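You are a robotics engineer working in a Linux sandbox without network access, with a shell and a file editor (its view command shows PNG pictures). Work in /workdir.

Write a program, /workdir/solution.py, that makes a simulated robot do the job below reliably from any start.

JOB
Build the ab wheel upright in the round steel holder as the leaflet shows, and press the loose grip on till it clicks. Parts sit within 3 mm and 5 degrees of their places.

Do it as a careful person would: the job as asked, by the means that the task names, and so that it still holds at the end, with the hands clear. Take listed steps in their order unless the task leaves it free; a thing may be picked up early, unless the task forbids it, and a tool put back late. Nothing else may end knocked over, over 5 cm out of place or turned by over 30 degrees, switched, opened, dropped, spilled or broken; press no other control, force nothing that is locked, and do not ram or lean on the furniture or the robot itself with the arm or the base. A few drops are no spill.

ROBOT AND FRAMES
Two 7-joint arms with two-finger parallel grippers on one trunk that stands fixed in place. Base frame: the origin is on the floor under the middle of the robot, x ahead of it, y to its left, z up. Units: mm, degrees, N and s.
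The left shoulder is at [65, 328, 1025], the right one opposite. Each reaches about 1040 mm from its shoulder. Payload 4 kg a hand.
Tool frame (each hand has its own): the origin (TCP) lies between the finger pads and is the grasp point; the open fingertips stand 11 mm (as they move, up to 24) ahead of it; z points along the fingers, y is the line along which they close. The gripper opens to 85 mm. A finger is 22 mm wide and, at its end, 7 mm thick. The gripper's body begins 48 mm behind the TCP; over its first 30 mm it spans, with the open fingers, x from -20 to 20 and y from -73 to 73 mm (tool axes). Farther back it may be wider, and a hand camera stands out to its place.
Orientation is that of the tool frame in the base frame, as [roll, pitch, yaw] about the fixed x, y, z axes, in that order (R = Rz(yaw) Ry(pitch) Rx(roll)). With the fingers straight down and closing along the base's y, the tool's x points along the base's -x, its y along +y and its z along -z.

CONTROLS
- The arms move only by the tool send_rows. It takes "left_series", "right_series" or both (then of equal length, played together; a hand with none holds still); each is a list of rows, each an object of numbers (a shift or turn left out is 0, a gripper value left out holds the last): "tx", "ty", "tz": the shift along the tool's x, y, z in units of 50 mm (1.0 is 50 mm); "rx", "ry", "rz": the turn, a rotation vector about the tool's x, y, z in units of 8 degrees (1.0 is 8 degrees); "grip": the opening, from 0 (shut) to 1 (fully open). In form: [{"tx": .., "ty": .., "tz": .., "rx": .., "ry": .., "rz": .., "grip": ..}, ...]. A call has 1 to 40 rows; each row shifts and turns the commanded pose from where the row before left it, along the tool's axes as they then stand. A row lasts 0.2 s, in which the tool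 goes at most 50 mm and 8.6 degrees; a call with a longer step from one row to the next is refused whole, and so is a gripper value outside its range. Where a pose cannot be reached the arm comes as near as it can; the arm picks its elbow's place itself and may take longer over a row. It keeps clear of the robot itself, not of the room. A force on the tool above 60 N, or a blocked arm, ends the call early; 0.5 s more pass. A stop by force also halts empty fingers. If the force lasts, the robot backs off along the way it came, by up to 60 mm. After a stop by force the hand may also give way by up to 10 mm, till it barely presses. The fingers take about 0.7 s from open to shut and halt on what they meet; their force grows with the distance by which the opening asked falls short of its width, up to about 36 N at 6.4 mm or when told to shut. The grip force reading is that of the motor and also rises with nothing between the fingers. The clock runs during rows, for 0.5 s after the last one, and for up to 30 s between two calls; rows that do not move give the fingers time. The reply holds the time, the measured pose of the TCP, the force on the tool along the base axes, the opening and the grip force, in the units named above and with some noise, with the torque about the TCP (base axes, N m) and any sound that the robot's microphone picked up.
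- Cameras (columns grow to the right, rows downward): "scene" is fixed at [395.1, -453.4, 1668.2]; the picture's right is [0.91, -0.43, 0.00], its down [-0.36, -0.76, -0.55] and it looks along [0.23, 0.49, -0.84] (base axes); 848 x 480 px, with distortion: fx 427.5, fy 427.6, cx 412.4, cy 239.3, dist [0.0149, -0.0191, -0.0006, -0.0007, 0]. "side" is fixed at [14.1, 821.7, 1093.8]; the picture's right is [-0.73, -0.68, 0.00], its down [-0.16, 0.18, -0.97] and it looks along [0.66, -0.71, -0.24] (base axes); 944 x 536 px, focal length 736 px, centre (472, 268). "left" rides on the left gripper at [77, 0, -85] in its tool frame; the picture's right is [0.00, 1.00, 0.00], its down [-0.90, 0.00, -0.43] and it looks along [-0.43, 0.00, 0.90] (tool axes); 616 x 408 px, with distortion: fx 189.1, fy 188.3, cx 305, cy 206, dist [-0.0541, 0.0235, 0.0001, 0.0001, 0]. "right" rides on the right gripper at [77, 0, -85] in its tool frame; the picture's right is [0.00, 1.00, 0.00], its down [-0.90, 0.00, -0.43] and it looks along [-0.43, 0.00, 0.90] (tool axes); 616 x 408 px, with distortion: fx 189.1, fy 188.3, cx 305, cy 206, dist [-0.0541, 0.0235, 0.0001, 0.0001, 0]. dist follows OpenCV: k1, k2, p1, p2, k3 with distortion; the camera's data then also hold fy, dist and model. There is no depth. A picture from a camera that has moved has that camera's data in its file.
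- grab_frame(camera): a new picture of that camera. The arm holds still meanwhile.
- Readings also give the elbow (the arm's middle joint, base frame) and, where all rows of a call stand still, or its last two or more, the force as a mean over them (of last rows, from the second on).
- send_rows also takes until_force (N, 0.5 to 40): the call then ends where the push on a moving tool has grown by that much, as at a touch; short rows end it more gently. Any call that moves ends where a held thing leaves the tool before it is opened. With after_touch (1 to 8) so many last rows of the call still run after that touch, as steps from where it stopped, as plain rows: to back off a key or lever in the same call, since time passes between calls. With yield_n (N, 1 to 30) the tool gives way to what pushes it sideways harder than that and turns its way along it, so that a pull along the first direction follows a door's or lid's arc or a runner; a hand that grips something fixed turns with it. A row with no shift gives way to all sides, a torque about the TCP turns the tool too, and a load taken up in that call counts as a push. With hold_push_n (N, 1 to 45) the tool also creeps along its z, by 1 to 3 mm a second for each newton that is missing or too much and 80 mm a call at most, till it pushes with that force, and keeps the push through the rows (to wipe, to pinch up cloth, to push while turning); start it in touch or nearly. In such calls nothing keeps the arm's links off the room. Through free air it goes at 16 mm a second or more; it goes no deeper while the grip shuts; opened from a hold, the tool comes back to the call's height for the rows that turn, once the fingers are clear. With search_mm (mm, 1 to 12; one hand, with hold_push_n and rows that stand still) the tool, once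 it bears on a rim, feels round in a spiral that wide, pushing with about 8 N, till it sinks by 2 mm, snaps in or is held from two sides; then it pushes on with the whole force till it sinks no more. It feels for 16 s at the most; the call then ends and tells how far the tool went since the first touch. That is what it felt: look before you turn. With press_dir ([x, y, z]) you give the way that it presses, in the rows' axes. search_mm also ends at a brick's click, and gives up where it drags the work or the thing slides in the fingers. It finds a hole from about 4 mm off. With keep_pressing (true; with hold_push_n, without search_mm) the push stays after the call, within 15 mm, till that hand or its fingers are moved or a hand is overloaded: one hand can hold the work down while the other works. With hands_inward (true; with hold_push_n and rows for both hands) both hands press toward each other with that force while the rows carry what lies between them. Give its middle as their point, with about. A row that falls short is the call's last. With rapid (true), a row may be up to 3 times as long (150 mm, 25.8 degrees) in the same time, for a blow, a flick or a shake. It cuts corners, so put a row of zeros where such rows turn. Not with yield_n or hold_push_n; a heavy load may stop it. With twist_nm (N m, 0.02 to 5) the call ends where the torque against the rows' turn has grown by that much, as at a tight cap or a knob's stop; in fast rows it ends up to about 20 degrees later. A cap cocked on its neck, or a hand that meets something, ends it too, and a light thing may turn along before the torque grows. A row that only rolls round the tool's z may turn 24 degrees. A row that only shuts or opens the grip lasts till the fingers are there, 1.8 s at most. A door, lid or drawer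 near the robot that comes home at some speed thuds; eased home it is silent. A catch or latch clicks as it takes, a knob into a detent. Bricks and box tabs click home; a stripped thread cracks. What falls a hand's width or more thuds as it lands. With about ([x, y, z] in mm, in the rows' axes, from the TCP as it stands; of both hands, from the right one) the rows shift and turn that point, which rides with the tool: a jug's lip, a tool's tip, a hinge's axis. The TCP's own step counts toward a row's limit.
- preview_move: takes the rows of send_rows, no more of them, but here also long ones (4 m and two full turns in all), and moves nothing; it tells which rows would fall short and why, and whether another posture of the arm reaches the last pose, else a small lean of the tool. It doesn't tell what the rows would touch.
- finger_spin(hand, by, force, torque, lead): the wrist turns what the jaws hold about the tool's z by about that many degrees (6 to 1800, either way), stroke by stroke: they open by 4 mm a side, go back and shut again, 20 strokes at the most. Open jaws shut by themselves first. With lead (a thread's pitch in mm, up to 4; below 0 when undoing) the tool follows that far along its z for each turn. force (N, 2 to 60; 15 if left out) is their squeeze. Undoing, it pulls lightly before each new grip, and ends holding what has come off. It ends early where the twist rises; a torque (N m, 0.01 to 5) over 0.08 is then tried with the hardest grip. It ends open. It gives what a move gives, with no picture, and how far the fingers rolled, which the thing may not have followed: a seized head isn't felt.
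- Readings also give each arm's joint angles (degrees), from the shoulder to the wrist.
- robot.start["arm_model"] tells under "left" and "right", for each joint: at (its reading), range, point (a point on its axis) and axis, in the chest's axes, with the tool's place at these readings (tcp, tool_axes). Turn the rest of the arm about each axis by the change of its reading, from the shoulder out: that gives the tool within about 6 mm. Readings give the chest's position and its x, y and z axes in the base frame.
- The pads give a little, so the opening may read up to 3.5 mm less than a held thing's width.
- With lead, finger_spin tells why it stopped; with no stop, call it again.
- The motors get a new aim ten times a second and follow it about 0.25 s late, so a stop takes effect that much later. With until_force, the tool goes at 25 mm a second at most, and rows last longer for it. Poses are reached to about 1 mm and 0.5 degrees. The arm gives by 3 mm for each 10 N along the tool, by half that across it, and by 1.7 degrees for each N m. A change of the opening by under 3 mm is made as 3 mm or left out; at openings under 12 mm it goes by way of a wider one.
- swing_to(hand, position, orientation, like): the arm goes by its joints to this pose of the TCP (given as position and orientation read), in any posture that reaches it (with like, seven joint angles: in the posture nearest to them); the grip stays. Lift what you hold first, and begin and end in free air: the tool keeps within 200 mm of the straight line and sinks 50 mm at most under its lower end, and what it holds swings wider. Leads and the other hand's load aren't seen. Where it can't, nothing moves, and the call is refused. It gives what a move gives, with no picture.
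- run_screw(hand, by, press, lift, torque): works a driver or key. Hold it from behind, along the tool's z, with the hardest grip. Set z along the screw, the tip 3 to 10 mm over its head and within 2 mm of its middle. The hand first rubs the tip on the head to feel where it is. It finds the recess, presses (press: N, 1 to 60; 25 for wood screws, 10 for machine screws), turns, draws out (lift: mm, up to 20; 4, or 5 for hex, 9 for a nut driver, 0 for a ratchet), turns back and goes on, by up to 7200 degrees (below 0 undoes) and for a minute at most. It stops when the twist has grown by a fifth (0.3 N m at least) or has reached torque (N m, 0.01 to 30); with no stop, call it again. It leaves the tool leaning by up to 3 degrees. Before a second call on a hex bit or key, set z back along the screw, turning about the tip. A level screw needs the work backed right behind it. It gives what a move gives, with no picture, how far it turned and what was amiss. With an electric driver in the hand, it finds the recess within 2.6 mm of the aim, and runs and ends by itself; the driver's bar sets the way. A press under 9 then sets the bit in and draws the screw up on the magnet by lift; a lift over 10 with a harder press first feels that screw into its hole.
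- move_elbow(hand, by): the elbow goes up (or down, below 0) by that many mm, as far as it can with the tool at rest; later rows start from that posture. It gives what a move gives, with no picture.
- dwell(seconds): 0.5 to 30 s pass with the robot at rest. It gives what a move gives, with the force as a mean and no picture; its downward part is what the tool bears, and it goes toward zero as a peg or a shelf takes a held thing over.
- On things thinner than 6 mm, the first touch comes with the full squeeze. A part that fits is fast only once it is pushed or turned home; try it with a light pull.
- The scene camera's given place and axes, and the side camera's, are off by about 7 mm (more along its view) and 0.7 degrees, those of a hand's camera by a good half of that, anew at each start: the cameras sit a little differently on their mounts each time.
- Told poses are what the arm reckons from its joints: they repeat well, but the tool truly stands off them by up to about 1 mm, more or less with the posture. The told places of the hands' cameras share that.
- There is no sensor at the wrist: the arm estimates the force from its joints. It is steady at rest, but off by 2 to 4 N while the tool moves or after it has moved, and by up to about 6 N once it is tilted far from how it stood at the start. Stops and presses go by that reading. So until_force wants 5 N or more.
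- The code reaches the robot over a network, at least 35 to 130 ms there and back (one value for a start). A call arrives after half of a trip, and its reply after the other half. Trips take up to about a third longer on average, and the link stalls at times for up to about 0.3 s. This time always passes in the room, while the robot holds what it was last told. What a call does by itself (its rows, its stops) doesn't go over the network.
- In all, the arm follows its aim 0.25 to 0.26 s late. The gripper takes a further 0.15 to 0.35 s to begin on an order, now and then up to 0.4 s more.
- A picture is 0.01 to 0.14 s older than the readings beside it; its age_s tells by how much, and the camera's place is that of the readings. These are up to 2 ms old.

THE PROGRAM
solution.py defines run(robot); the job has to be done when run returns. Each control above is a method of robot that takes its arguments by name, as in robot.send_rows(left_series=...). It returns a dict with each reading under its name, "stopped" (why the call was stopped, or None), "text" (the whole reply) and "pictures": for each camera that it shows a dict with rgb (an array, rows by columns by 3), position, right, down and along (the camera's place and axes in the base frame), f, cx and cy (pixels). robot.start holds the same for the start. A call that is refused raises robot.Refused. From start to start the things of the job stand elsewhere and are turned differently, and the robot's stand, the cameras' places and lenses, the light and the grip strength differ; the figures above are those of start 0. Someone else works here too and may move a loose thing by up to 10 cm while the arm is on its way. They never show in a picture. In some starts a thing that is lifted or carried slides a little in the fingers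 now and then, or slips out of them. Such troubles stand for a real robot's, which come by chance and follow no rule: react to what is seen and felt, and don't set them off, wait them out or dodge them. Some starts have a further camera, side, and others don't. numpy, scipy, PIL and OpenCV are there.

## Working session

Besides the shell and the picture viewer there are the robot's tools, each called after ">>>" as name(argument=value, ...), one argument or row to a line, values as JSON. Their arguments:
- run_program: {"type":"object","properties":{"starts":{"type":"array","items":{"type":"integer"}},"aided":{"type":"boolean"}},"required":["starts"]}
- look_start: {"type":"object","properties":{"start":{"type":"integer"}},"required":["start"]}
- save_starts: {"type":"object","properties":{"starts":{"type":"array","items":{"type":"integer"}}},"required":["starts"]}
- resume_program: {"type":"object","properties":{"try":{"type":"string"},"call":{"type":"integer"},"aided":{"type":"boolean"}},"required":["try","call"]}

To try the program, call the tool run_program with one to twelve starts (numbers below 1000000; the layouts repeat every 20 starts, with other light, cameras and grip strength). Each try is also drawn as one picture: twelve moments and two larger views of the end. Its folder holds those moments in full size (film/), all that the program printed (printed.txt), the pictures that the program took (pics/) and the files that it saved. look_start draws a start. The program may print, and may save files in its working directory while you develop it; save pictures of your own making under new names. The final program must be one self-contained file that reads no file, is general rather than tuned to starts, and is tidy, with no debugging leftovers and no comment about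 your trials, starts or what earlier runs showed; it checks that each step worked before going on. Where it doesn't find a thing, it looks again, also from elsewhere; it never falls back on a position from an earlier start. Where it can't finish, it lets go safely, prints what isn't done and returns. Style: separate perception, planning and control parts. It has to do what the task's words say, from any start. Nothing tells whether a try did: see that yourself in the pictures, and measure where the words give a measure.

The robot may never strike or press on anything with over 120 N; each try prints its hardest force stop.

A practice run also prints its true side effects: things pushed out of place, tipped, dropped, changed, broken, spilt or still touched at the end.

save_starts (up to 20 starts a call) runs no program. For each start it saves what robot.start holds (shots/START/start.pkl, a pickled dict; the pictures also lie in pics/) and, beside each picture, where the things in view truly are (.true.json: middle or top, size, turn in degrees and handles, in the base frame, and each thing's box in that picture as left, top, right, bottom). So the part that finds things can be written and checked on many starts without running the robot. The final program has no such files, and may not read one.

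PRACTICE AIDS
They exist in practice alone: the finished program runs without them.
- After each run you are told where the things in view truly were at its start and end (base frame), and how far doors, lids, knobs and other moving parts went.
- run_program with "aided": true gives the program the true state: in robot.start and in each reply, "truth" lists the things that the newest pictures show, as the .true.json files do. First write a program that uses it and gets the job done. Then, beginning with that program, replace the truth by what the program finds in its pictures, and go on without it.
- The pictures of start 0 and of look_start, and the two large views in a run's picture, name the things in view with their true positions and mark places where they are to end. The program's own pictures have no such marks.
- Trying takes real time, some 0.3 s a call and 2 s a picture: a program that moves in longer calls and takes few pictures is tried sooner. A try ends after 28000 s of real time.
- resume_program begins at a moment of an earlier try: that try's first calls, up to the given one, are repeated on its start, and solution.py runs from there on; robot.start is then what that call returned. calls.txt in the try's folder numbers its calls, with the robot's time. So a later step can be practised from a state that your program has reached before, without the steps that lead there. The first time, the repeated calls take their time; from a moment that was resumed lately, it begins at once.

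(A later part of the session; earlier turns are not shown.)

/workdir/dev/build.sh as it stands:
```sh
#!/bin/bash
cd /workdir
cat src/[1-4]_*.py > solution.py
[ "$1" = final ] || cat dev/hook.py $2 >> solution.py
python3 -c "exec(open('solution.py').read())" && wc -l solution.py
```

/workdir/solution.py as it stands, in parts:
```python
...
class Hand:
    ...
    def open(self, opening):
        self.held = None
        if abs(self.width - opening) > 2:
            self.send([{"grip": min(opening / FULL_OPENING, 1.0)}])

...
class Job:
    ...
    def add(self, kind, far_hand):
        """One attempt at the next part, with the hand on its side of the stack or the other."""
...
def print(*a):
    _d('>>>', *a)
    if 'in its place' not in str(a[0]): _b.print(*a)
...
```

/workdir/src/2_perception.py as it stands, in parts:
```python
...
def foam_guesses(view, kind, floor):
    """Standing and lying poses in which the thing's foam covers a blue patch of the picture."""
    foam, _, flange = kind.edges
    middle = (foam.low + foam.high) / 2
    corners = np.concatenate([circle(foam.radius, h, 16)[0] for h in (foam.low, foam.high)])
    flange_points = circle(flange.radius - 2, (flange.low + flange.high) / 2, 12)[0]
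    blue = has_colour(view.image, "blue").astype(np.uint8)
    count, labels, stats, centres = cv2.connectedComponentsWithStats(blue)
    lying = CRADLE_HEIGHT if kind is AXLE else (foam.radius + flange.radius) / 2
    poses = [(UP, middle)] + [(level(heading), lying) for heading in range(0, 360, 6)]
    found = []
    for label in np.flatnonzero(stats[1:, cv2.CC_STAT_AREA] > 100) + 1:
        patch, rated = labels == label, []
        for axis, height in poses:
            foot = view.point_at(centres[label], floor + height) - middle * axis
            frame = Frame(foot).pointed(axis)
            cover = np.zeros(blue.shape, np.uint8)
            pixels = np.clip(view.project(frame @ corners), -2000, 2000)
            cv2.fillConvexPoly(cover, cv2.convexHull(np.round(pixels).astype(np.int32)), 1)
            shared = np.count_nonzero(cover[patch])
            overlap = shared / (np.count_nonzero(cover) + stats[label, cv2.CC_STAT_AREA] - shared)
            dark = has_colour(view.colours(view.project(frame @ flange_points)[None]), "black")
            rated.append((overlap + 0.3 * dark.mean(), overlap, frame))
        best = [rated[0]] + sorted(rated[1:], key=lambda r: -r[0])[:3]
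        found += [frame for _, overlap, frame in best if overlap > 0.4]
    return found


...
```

>>> run_program(
  starts=[94,95,96,97,98,99,100,101,102,103,104,105],
  aided=true,
)

```text
start 94: the program ran to its end; ended at 362 s after 293 calls; force stops 0; side effects: none; picture: runs/017_start94/film.png
truly, at the start (base frame, mm): steel axle holder middle [517.0, 9.0, 791.0], turned -45.0 degrees; ab wheel axle middle [552.0, 284.0, 789.0], turned 0.0 degrees; collar middle [465.0, 381.0, 771.0], turned -90.0 degrees; spoked wheel middle [427.0, 245.0, 777.0], turned -90.0 degrees; spacer middle [385.0, 379.0, 771.0], turned -90.0 degrees; spoked wheel middle [420.0, -218.0, 777.0], turned -87.0 degrees; collar middle [464.0, -353.0, 771.0], turned -87.0 degrees; loose foam grip middle [384.0, -357.0, 814.0], turned -87.0 degrees; left ab wheel parts tray middle [465.0, 285.0, 774.0], turned -90.0 degrees; right ab wheel parts tray middle [460.0, -261.0, 772.0], turned -87.0 degrees
truly, at the end (base frame, mm): steel axle holder middle [517.0, 9.0, 791.0], turned -45.0 degrees; ab wheel axle middle [517.0, 10.0, 895.0], turned -71.0 degrees; collar middle [517.0, 10.0, 882.0], turned -101.0 degrees; spoked wheel middle [518.0, 9.0, 902.0], turned -65.0 degrees; spacer middle [517.0, 9.0, 922.0], turned -85.0 degrees; spoked wheel middle [517.0, 10.0, 942.0], turned -125.0 degrees; collar middle [517.0, 9.0, 962.0], turned -103.0 degrees; loose foam grip middle [517.0, 10.0, 1020.0], turned -103.0 degrees; left ab wheel parts tray middle [465.0, 285.0, 774.0], turned -90.0 degrees; right ab wheel parts tray middle [460.0, -261.0, 772.0], turned -87.0 degrees
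truly, parts that move: table box left latch turns from 0 (shut) to 150 (open) degrees: 148 at the start, 148 to 148 on the way, 148 at the end
The ab wheel is built.

start 95: the program ran to its end; ended at 362 s after 288 calls; force stops 0; side effects: none; picture: runs/017_start95/film.png
truly, at the start (base frame, mm): steel axle holder middle [549.0, 29.0, 791.0], turned 143.0 degrees; ab wheel axle middle [602.0, 284.0, 789.0], turned 0.0 degrees; collar middle [515.0, 381.0, 771.0], turned -90.0 degrees; spoked wheel middle [477.0, 245.0, 777.0], turned -90.0 degrees; spacer middle [435.0, 379.0, 771.0], turned -90.0 degrees; spoked wheel middle [519.0, -218.0, 777.0], turned 105.0 degrees; collar middle [510.0, -358.0, 771.0], turned -89.0 degrees; loose foam grip middle [430.0, -359.0, 814.0], turned -89.0 degrees; left ab wheel parts tray middle [515.0, 285.0, 774.0], turned -90.0 degrees; right ab wheel parts tray middle [509.0, -266.0, 772.0], turned -89.0 degrees; ab wheel leaflet middle [824.0, -67.0, 893.0], turned -84.0 degrees
truly, at the end (base frame, mm): steel axle holder middle [549.0, 29.0, 791.0], turned 143.0 degrees; ab wheel axle middle [550.0, 28.0, 895.0], turned -67.0 degrees; collar middle [549.0, 28.0, 882.0], turned -85.0 degrees; spoked wheel middle [550.0, 29.0, 902.0], turned -65.0 degrees; spacer middle [550.0, 29.0, 922.0], turned -86.0 degrees; spoked wheel middle [549.0, 29.0, 942.0], turned 55.0 degrees; collar middle [549.0, 29.0, 962.0], turned -103.0 degrees; loose foam grip middle [550.0, 28.0, 1020.0], turned -94.0 degrees; right ab wheel parts tray middle [509.0, -266.0, 772.0], turned -89.0 degrees; left ab wheel parts tray middle [515.0, 285.0, 774.0], turned -90.0 degrees
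truly, parts that move: table box left latch turns from 0 (shut) to 150 (open) degrees: 148 at the start, 148 to 148 on the way, 148 at the end
The ab wheel is built.

start 96: the program ran to its end; ended at 361 s after 296 calls; force stops 0; side effects: none; picture: runs/017_start96/film.png
truly, at the start (base frame, mm): steel axle holder middle [463.0, -7.0, 791.0], turned -122.0 degrees; ab wheel axle middle [552.0, 284.0, 789.0], turned 0.0 degrees; collar middle [465.0, 381.0, 771.0], turned -90.0 degrees; spoked wheel middle [427.0, 245.0, 777.0], turned -90.0 degrees; spacer middle [385.0, 379.0, 771.0], turned -90.0 degrees; spoked wheel middle [430.0, -224.0, 777.0], turned -93.0 degrees; collar middle [460.0, -363.0, 771.0], turned -93.0 degrees; loose foam grip middle [380.0, -359.0, 814.0], turned -93.0 degrees; left ab wheel parts tray middle [465.0, 285.0, 774.0], turned -90.0 degrees; right ab wheel parts tray middle [465.0, -272.0, 772.0], turned -93.0 degrees; ab wheel leaflet middle [823.0, -59.0, 893.0], turned -109.0 degrees
truly, at the end (base frame, mm): steel axle holder middle [463.0, -7.0, 791.0], turned -122.0 degrees; ab wheel axle middle [464.0, -7.0, 895.0], turned -85.0 degrees; collar middle [463.0, -7.0, 882.0], turned -101.0 degrees; spoked wheel middle [464.0, -7.0, 902.0], turned -65.0 degrees; spacer middle [464.0, -7.0, 922.0], turned -96.0 degrees; spoked wheel middle [464.0, -7.0, 942.0], turned -124.0 degrees; collar middle [464.0, -7.0, 962.0], turned -93.0 degrees; loose foam grip middle [464.0, -7.0, 1020.0], turned -109.0 degrees; right ab wheel parts tray middle [466.0, -272.0, 772.0], turned -93.0 degrees; left ab wheel parts tray middle [465.0, 285.0, 774.0], turned -90.0 degrees
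truly, parts that move: table box left latch turns from 0 (shut) to 150 (open) degrees: 148 at the start, 148 to 148 on the way, 148 at the end
The ab wheel is built.

start 97: the program ran to its end; ended at 361 s after 293 calls; force stops 0; side effects: none; picture: runs/017_start97/film.png
truly, at the start (base frame, mm): steel axle holder middle [484.0, -40.0, 791.0], turned 118.0 degrees; ab wheel axle middle [602.0, 234.0, 789.0], turned 0.0 degrees; collar middle [515.0, 331.0, 771.0], turned -90.0 degrees; spoked wheel middle [477.0, 195.0, 777.0], turned -90.0 degrees; spacer middle [435.0, 329.0, 771.0], turned -90.0 degrees; spoked wheel middle [477.0, -268.0, 777.0], turned -85.0 degrees; collar middle [528.0, -401.0, 771.0], turned -85.0 degrees; loose foam grip middle [448.0, -409.0, 814.0], turned -85.0 degrees; left ab wheel parts tray middle [515.0, 235.0, 774.0], turned -90.0 degrees; right ab wheel parts tray middle [519.0, -310.0, 772.0], turned -85.0 degrees
truly, at the end (base frame, mm): steel axle holder middle [484.0, -40.0, 791.0], turned 118.0 degrees; ab wheel axle middle [484.0, -40.0, 895.0], turned -76.0 degrees; collar middle [484.0, -40.0, 882.0], turned -91.0 degrees; spoked wheel middle [484.0, -41.0, 902.0], turned -65.0 degrees; spacer middle [484.0, -41.0, 922.0], turned -85.0 degrees; spoked wheel middle [484.0, -41.0, 942.0], turned -125.0 degrees; collar middle [484.0, -40.0, 962.0], turned -101.0 degrees; loose foam grip middle [484.0, -40.0, 1020.0], turned -80.0 degrees; right ab wheel parts tray middle [519.0, -310.0, 772.0], turned -85.0 degrees; left ab wheel parts tray middle [515.0, 235.0, 774.0], turned -90.0 degrees
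truly, parts that move: table box left latch turns from 0 (shut) to 150 (open) degrees: 148 at the start, 148 to 148 on the way, 148 at the end
The ab wheel is built.

start 98: the program ran to its end; ended at 351 s after 290 calls; force stops 0; side effects: none; picture: runs/017_start98/film.png
truly, at the start (base frame, mm): steel axle holder middle [614.0, -115.0, 791.0], turned 100.0 degrees; ab wheel axle middle [658.0, 165.0, 789.0], turned -7.0 degrees; collar middle [584.0, 271.0, 771.0], turned -97.0 degrees; spoked wheel middle [530.0, 141.0, 777.0], turned -97.0 degrees; spacer middle [504.0, 279.0, 771.0], turned -97.0 degrees; spoked wheel middle [523.0, -317.0, 777.0], turned -87.0 degrees; collar middle [568.0, -452.0, 771.0], turned -87.0 degrees; loose foam grip middle [488.0, -456.0, 814.0], turned -87.0 degrees; left ab wheel parts tray middle [573.0, 176.0, 774.0], turned -97.0 degrees; right ab wheel parts tray middle [563.0, -360.0, 772.0], turned -87.0 degrees
truly, at the end (base frame, mm): steel axle holder middle [614.0, -115.0, 791.0], turned 100.0 degrees; ab wheel axle middle [614.0, -115.0, 895.0], turned -65.0 degrees; collar middle [614.0, -115.0, 882.0], turned -100.0 degrees; spoked wheel middle [615.0, -114.0, 902.0], turned -65.0 degrees; spacer middle [614.0, -115.0, 922.0], turned -93.0 degrees; spoked wheel middle [614.0, -115.0, 942.0], turned -125.0 degrees; collar middle [614.0, -115.0, 962.0], turned -102.0 degrees; loose foam grip middle [614.0, -115.0, 1020.0], turned -82.0 degrees; right ab wheel parts tray middle [564.0, -360.0, 772.0], turned -87.0 degrees; left ab wheel parts tray middle [572.0, 176.0, 774.0], turned -97.0 degrees
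truly, parts that move: table box left latch turns from 0 (shut) to 150 (open) degrees: 148 at the start, 148 to 148 on the way, 148 at the end
The ab wheel is built.

start 99: the program ran to its end; ended at 367 s after 291 calls; force stops 0; side effects: none; picture: runs/017_start99/film.png
truly, at the start (base frame, mm): steel axle holder middle [523.0, 29.0, 791.0], turned -76.0 degrees; ab wheel axle middle [604.0, 326.0, 789.0], turned -1.0 degrees; collar middle [519.0, 424.0, 771.0], turned -91.0 degrees; spoked wheel middle [478.0, 289.0, 777.0], turned -91.0 degrees; spacer middle [439.0, 424.0, 771.0], turned -91.0 degrees; spoked wheel middle [476.0, -174.0, 777.0], turned -93.0 degrees; collar middle [508.0, -313.0, 771.0], turned -93.0 degrees; loose foam grip middle [428.0, -309.0, 814.0], turned -93.0 degrees; left ab wheel parts tray middle [517.0, 328.0, 774.0], turned -91.0 degrees; right ab wheel parts tray middle [512.0, -221.0, 772.0], turned -93.0 degrees; ab wheel leaflet middle [813.0, -2.0, 893.0], turned -80.0 degrees
truly, at the end (base frame, mm): steel axle holder middle [523.0, 29.0, 791.0], turned -76.0 degrees; ab wheel axle middle [523.0, 29.0, 895.0], turned -68.0 degrees; collar middle [523.0, 29.0, 882.0], turned -88.0 degrees; spoked wheel middle [523.0, 29.0, 902.0], turned -65.0 degrees; spacer middle [523.0, 29.0, 922.0], turned -98.0 degrees; spoked wheel middle [523.0, 30.0, 942.0], turned -126.0 degrees; collar middle [523.0, 30.0, 962.0], turned -99.0 degrees; loose foam grip middle [523.0, 29.0, 1020.0], turned -108.0 degrees; left ab wheel parts tray middle [517.0, 328.0, 774.0], turned -91.0 degrees; right ab wheel parts tray middle [512.0, -221.0, 772.0], turned -93.0 degrees
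truly, parts that move: table box left latch turns from 0 (shut) to 150 (open) degrees: 148 at the start, 148 to 148 on the way, 148 at the end
The ab wheel is built.

start 100: the program ran to its end; ended at 369 s after 292 calls; force stops 0; side effects: none; picture: runs/017_start100/film.png
truly, at the start (base frame, mm): steel axle holder middle [584.0, 102.0, 791.0], turned -100.0 degrees; ab wheel axle middle [652.0, 384.0, 789.0], turned 0.0 degrees; collar middle [565.0, 481.0, 771.0], turned -90.0 degrees; spoked wheel middle [527.0, 345.0, 777.0], turned -90.0 degrees; spacer middle [485.0, 479.0, 771.0], turned -90.0 degrees; spoked wheel middle [533.0, -116.0, 777.0], turned -90.0 degrees; collar middle [571.0, -253.0, 771.0], turned -90.0 degrees; loose foam grip middle [491.0, -253.0, 814.0], turned -90.0 degrees; left ab wheel parts tray middle [565.0, 385.0, 774.0], turned -90.0 degrees; right ab wheel parts tray middle [571.0, -161.0, 772.0], turned -90.0 degrees
truly, at the end (base frame, mm): steel axle holder middle [584.0, 102.0, 791.0], turned -100.0 degrees; ab wheel axle middle [584.0, 103.0, 895.0], turned -60.0 degrees; collar middle [585.0, 103.0, 882.0], turned -97.0 degrees; spoked wheel middle [585.0, 102.0, 902.0], turned -65.0 degrees; spacer middle [584.0, 103.0, 922.0], turned -96.0 degrees; spoked wheel middle [584.0, 103.0, 942.0], turned -125.0 degrees; collar middle [584.0, 102.0, 962.0], turned -106.0 degrees; loose foam grip middle [584.0, 103.0, 1020.0], turned -95.0 degrees; left ab wheel parts tray middle [565.0, 385.0, 774.0], turned -90.0 degrees; right ab wheel parts tray middle [571.0, -161.0, 772.0], turned -90.0 degrees
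truly, parts that move: table box left latch turns from 0 (shut) to 150 (open) degrees: 148 at the start, 148 to 148 on the way, 148 at the end
The ab wheel is built.

start 101: the program ran to its end; ended at 355 s after 287 calls; force stops 0; side effects: none; picture: runs/017_start101/film.png
truly, at the start (base frame, mm): steel axle holder middle [585.0, 54.0, 791.0], turned -55.0 degrees; ab wheel axle middle [701.0, 335.0, 789.0], turned 0.0 degrees; collar middle [615.0, 431.0, 771.0], turned -90.0 degrees; spoked wheel middle [577.0, 295.0, 777.0], turned -90.0 degrees; spacer middle [535.0, 429.0, 771.0], turned -90.0 degrees; spoked wheel middle [577.0, -170.0, 777.0], turned -90.0 degrees; collar middle [615.0, -307.0, 771.0], turned -90.0 degrees; loose foam grip middle [535.0, -307.0, 814.0], turned -90.0 degrees; left ab wheel parts tray middle [615.0, 335.0, 774.0], turned -90.0 degrees; right ab wheel parts tray middle [615.0, -215.0, 772.0], turned -90.0 degrees
truly, at the end (base frame, mm): steel axle holder middle [585.0, 54.0, 791.0], turned -55.0 degrees; ab wheel axle middle [585.0, 55.0, 895.0], turned -63.0 degrees; collar middle [585.0, 54.0, 882.0], turned -86.0 degrees; spoked wheel middle [586.0, 54.0, 902.0], turned -65.0 degrees; spacer middle [585.0, 55.0, 922.0], turned -97.0 degrees; spoked wheel middle [585.0, 55.0, 942.0], turned -124.0 degrees; collar middle [585.0, 55.0, 962.0], turned -106.0 degrees; loose foam grip middle [585.0, 55.0, 1020.0], turned -85.0 degrees; left ab wheel parts tray middle [615.0, 335.0, 774.0], turned -90.0 degrees; right ab wheel parts tray middle [615.0, -215.0, 772.0], turned -90.0 degrees
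truly, parts that move: table box left latch turns from 0 (shut) to 150 (open) degrees: 148 at the start, 148 to 148 on the way, 148 at the end
The ab wheel is built.

start 102: the program ran to its end; ended at 378 s after 299 calls; force stops 0; side effects: none; picture: runs/017_start102/film.png
truly, at the start (base frame, mm): steel axle holder middle [657.0, -13.0, 791.0], turned 111.0 degrees; ab wheel axle middle [701.0, 235.0, 789.0], turned 0.0 degrees; collar middle [615.0, 331.0, 771.0], turned -90.0 degrees; spoked wheel middle [577.0, 195.0, 777.0], turned -90.0 degrees; spacer middle [535.0, 329.0, 771.0], turned -90.0 degrees; spoked wheel middle [583.0, -274.0, 777.0], turned -99.0 degrees; collar middle [599.0, -415.0, 771.0], turned -99.0 degrees; loose foam grip middle [520.0, -402.0, 814.0], turned -99.0 degrees; right ab wheel parts tray middle [614.0, -324.0, 772.0], turned -99.0 degrees; left ab wheel parts tray middle [615.0, 235.0, 774.0], turned -90.0 degrees; ab wheel leaflet middle [925.0, -113.0, 893.0], turned -102.0 degrees
truly, at the end (base frame, mm): steel axle holder middle [572.0, -19.0, 791.0], turned 110.0 degrees; ab wheel axle middle [573.0, -19.0, 895.0], turned -63.0 degrees; collar middle [573.0, -19.0, 882.0], turned -97.0 degrees; spoked wheel middle [573.0, -19.0, 902.0], turned -65.0 degrees; spacer middle [573.0, -19.0, 922.0], turned -96.0 degrees; spoked wheel middle [572.0, -19.0, 942.0], turned -125.0 degrees; collar middle [573.0, -19.0, 962.0], turned -106.0 degrees; loose foam grip middle [573.0, -19.0, 1020.0], turned -94.0 degrees; right ab wheel parts tray middle [614.0, -324.0, 772.0], turned -99.0 degrees; left ab wheel parts tray middle [615.0, 235.0, 774.0], turned -90.0 degrees
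truly, parts that move: table box left latch turns from 0 (shut) to 150 (open) degrees: 148 at the start, 148 to 148 on the way, 148 at the end
The ab wheel is built.

start 103: the program ran to its end; ended at 362 s after 285 calls; force stops 0; side effects: none; picture: runs/017_start103/film.png
truly, at the start (base frame, mm): steel axle holder middle [466.0, -90.0, 791.0], turned -136.0 degrees; ab wheel axle middle [551.0, 180.0, 789.0], turned -2.0 degrees; collar middle [469.0, 279.0, 771.0], turned -92.0 degrees; spoked wheel middle [425.0, 145.0, 777.0], turned -92.0 degrees; spacer middle [389.0, 280.0, 771.0], turned -92.0 degrees; spoked wheel middle [428.0, -320.0, 777.0], turned -93.0 degrees; collar middle [460.0, -458.0, 771.0], turned -93.0 degrees; loose foam grip middle [380.0, -455.0, 814.0], turned -93.0 degrees; left ab wheel parts tray middle [465.0, 184.0, 774.0], turned -92.0 degrees; right ab wheel parts tray middle [464.0, -367.0, 772.0], turned -93.0 degrees; ab wheel leaflet middle [791.0, -166.0, 893.0], turned -99.0 degrees
truly, at the end (base frame, mm): steel axle holder middle [466.0, -90.0, 791.0], turned -136.0 degrees; ab wheel axle middle [466.0, -90.0, 895.0], turned -78.0 degrees; collar middle [466.0, -89.0, 882.0], turned -93.0 degrees; spoked wheel middle [467.0, -90.0, 902.0], turned -65.0 degrees; spacer middle [466.0, -90.0, 922.0], turned -66.0 degrees; spoked wheel middle [466.0, -90.0, 942.0], turned -125.0 degrees; collar middle [466.0, -89.0, 962.0], turned -100.0 degrees; loose foam grip middle [466.0, -90.0, 1020.0], turned -98.0 degrees; right ab wheel parts tray middle [465.0, -367.0, 772.0], turned -93.0 degrees; left ab wheel parts tray middle [465.0, 184.0, 774.0], turned -92.0 degrees
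truly, parts that move: table box left latch turns from 0 (shut) to 150 (open) degrees: 148 at the start, 148 to 148 on the way, 148 at the end
The ab wheel is built.

start 104: the program ran to its end; ended at 353 s after 288 calls; force stops 0; side effects: none; picture: runs/017_start104/film.png
truly, at the start (base frame, mm): steel axle holder middle [502.0, 25.0, 791.0], turned 180.0 degrees; ab wheel axle middle [602.0, 334.0, 789.0], turned 0.0 degrees; collar middle [515.0, 431.0, 771.0], turned -90.0 degrees; spoked wheel middle [477.0, 295.0, 777.0], turned -90.0 degrees; spacer middle [435.0, 429.0, 771.0], turned -90.0 degrees; spoked wheel middle [483.0, -167.0, 777.0], turned -93.0 degrees; collar middle [514.0, -306.0, 771.0], turned -93.0 degrees; loose foam grip middle [434.0, -302.0, 814.0], turned -93.0 degrees; left ab wheel parts tray middle [515.0, 335.0, 774.0], turned -90.0 degrees; right ab wheel parts tray middle [518.0, -214.0, 772.0], turned -93.0 degrees
truly, at the end (base frame, mm): steel axle holder middle [502.0, 25.0, 791.0], turned 180.0 degrees; ab wheel axle middle [503.0, 25.0, 895.0], turned -77.0 degrees; collar middle [503.0, 25.0, 882.0], turned -108.0 degrees; spoked wheel middle [503.0, 25.0, 902.0], turned -67.0 degrees; spacer middle [503.0, 25.0, 922.0], turned -103.0 degrees; spoked wheel middle [503.0, 25.0, 942.0], turned -125.0 degrees; collar middle [503.0, 25.0, 962.0], turned -110.0 degrees; loose foam grip middle [503.0, 25.0, 1020.0], turned -108.0 degrees; left ab wheel parts tray middle [515.0, 335.0, 774.0], turned -90.0 degrees; right ab wheel parts tray middle [519.0, -214.0, 772.0], turned -93.0 degrees
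truly, parts that move: table box left latch turns from 0 (shut) to 150 (open) degrees: 148 at the start, 148 to 148 on the way, 148 at the end
The ab wheel is built.

start 105: the program ran to its end; ended at 375 s after 297 calls; force stops 0; side effects: none; picture: runs/017_start105/film.png
truly, at the start (base frame, mm): steel axle holder middle [433.0, 30.0, 791.0], turned 110.0 degrees; ab wheel axle middle [564.0, 271.0, 789.0], turned -2.0 degrees; collar middle [482.0, 371.0, 771.0], turned -92.0 degrees; spoked wheel middle [438.0, 237.0, 777.0], turned -92.0 degrees; spacer middle [402.0, 373.0, 771.0], turned -92.0 degrees; spoked wheel middle [428.0, -225.0, 777.0], turned -93.0 degrees; collar middle [459.0, -364.0, 771.0], turned -93.0 degrees; loose foam grip middle [379.0, -360.0, 814.0], turned -93.0 degrees; left ab wheel parts tray middle [478.0, 275.0, 774.0], turned -92.0 degrees; right ab wheel parts tray middle [463.0, -272.0, 772.0], turned -93.0 degrees; ab wheel leaflet middle [792.0, -122.0, 893.0], turned -101.0 degrees
truly, at the end (base frame, mm): steel axle holder middle [433.0, 30.0, 791.0], turned 110.0 degrees; ab wheel axle middle [433.0, 31.0, 895.0], turned -83.0 degrees; collar middle [433.0, 30.0, 882.0], turned -109.0 degrees; spoked wheel middle [433.0, 31.0, 902.0], turned -69.0 degrees; spacer middle [433.0, 31.0, 922.0], turned -107.0 degrees; spoked wheel middle [433.0, 31.0, 942.0], turned -130.0 degrees; collar middle [433.0, 31.0, 962.0], turned -87.0 degrees; loose foam grip middle [433.0, 31.0, 1020.0], turned -108.0 degrees; right ab wheel parts tray middle [464.0, -272.0, 772.0], turned -93.0 degrees; left ab wheel parts tray middle [478.0, 275.0, 774.0], turned -92.0 degrees
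truly, parts that move: table box left latch turns from 0 (shut) to 150 (open) degrees: 148 at the start, 148 to 148 on the way, 148 at the end
The ab wheel is built.
```

```bash
cd /workdir; python3 dev/sum.py 017 4
```

```text
start 94
start 95
start 96
start 97
start 98
start 99
start 100
start 101
start 102
start 103
start 104
     held spacer [ 504.    27.  1061.5] tilt=5.9 sup=0.88 err=[-1.   1.   0.5] tilt=6 shift [ 0.3  0.3 -1.5] turn=5.9
start 105
axle 24 sup min/mean 0.89 0.96 err mean [ 0.   0.3 -0.2] sd [0.5 0.7 0.4] shift,turn mean [1.1 0.4] max [2.  0.7]
collar 48 sup min/mean 0.74 0.83 err mean [ 0.2 -0.2 -0.5] sd [0.6 0.6 0.5] shift,turn mean [0.7 0.8] max [2.1 1.5]
wheel 48 sup min/mean 0.97 0.99 err mean [-0.  -0.1 -0.3] sd [0.6 0.9 0.5] shift,turn mean [0.4 0.2] max [1.8 0.4]
spacer 24 sup min/mean 0.8 0.9 err mean [-0.4  0.7  0. ] sd [0.6 0.6 0.4] shift,turn mean [0.7 1. ] max [2.1 5.9]
loose grip 24 sup min/mean 0.77 0.88 err mean [ 0.4 -1.3 -0. ] sd [0.5 0.5 0.6] shift,turn mean [0.8 0.4] max [1.6 0.8]
```

View /workdir/runs/017_start102/film.png

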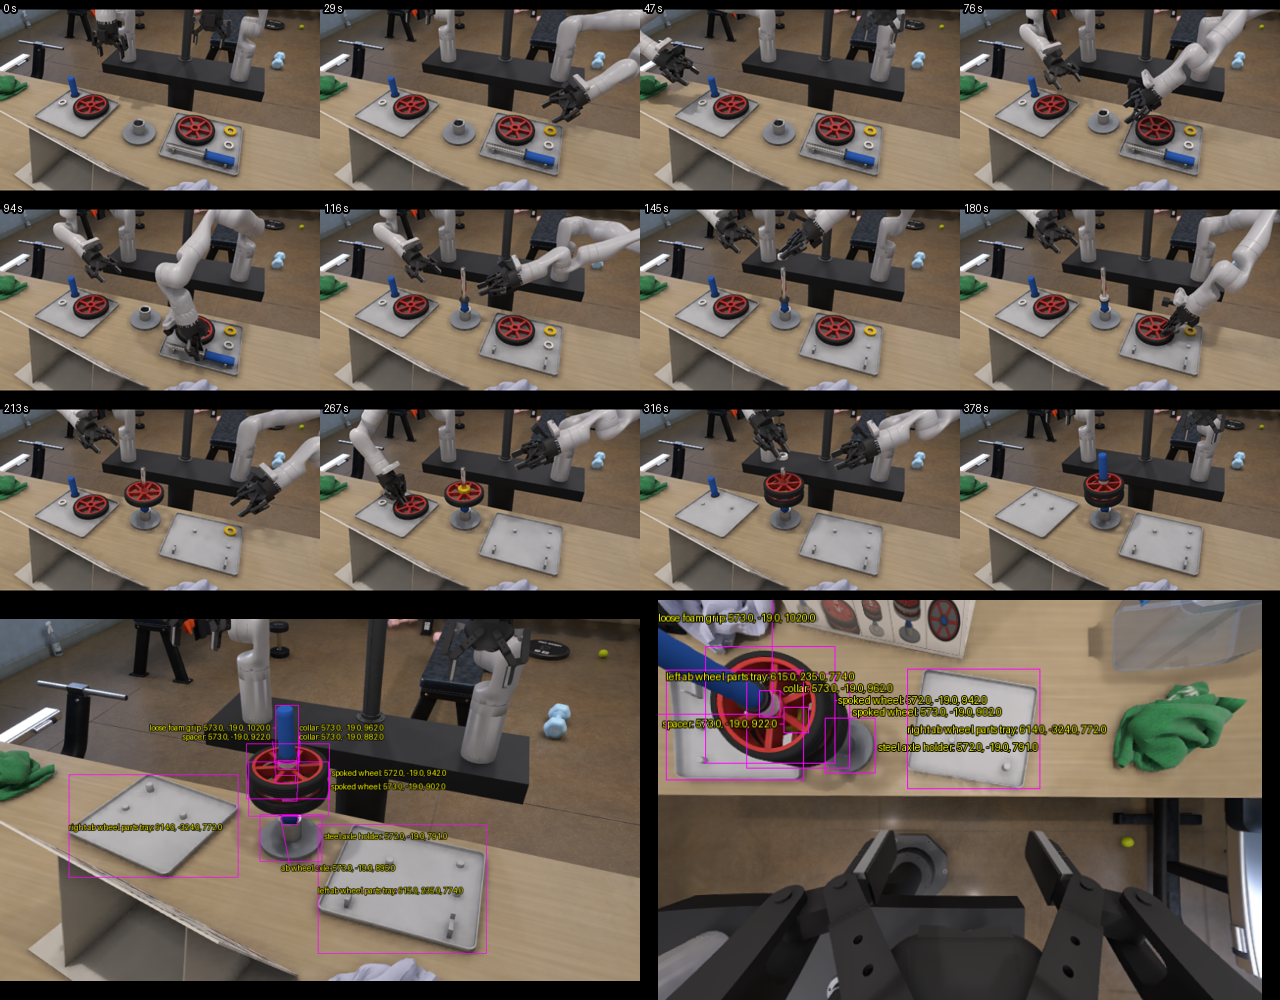

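```bash
cd /workdir; dev/build.sh final; python3 - <<'E'
import ast,re,collections
s=open('solution.py').read(); t=ast.parse(s)
defs=set()
for n in ast.walk(t):
    if isinstance(n,(ast.FunctionDef,ast.ClassDef)): defs.add(n.name)
    if isinstance(n,ast.Name) and isinstance(n.ctx,ast.Store): defs.add(n.id)
    if isinstance(n,ast.Attribute) and isinstance(n.ctx,ast.Store): defs.add(n.attr)
    if isinstance(n,ast.alias): defs.add((n.asname or n.name))
    if isinstance(n,ast.arg): defs.add(n.arg)
used=collections.Counter()
for n in ast.walk(t):
    if isinstance(n,ast.Name) and isinstance(n.ctx,ast.Load): used[n.id]+=1
    if isinstance(n,ast.Attribute) and isinstance(n.ctx,ast.Load): used[n.attr]+=1
print('unused:',sorted(d for d in defs if not used[d]))
# unused locals and arguments
for f in ast.walk(t):
    if isinstance(f,ast.FunctionDef):
        st={n.id for n in ast.walk(f) if isinstance(n,ast.Name) and isinstance(n.ctx,ast.Store)}|{a.arg for a in f.args.args}
        ld={n.id for n in ast.walk(f) if isinstance(n,ast.Name) and isinstance(n.ctx,ast.Load)}
        u=st-ld-{'_','self'}
        if u: print(f.name,u)
E
awk 'length>100' solution.py; grep -n -i -E "truth|open\(.*['\"]|pickle|debug|start [0-9]|trial|run [0-9]" solution.py; grep -n "print(" solution.py
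```

```text
1514 solution.py
unused: ['_', '__init__', '__matmul__', 'run']
foam_guesses {'count'}
1486:                print(f"{kind.name}: {setback}")
1491:                print(f"{kind.name}: in its place")
1509:        print("The ab wheel is built.")
1512:        print(f"Not finished: {trouble}. Still to be put on: {left}.")
```

```bash
cd /workdir; sed -i 's/    count, labels, stats, centres = cv2/    _, labels, stats, centres = cv2/' src/2_perception.py; dev/build.sh final; tail -22 solution.py; md5sum solution.py; cp solution.py dev/sol_final_a.py
```

```text
1514 solution.py
        raise Impasse(f"the {kind.name} could not be put on")

    def stand_clear(self):
        """Lets go of whatever is still held, and takes both hands up and away."""
        self.free_hand()
        for hand in (self.worker, self.watcher):
            with suppress(Setback):
                self.go_to_look(hand, survey_poses(self.scene, hand.side))


def run(robot):
    job = Job(robot)
    try:
        job.prepare()
        for kind in ORDER:
            job.put_on(kind)
        print("The ab wheel is built.")
    except (Setback, Impasse, robot.Refused) as trouble:
        left = ", ".join(kind.name for kind in job.scene.to_do)
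        print(f"Not finished: {trouble}. Still to be put on: {left}.")
    with suppress(robot.Refused):
        job.stand_clear()
d1b5aa17cf31e3ce456f286a4499f50a  solution.py
```

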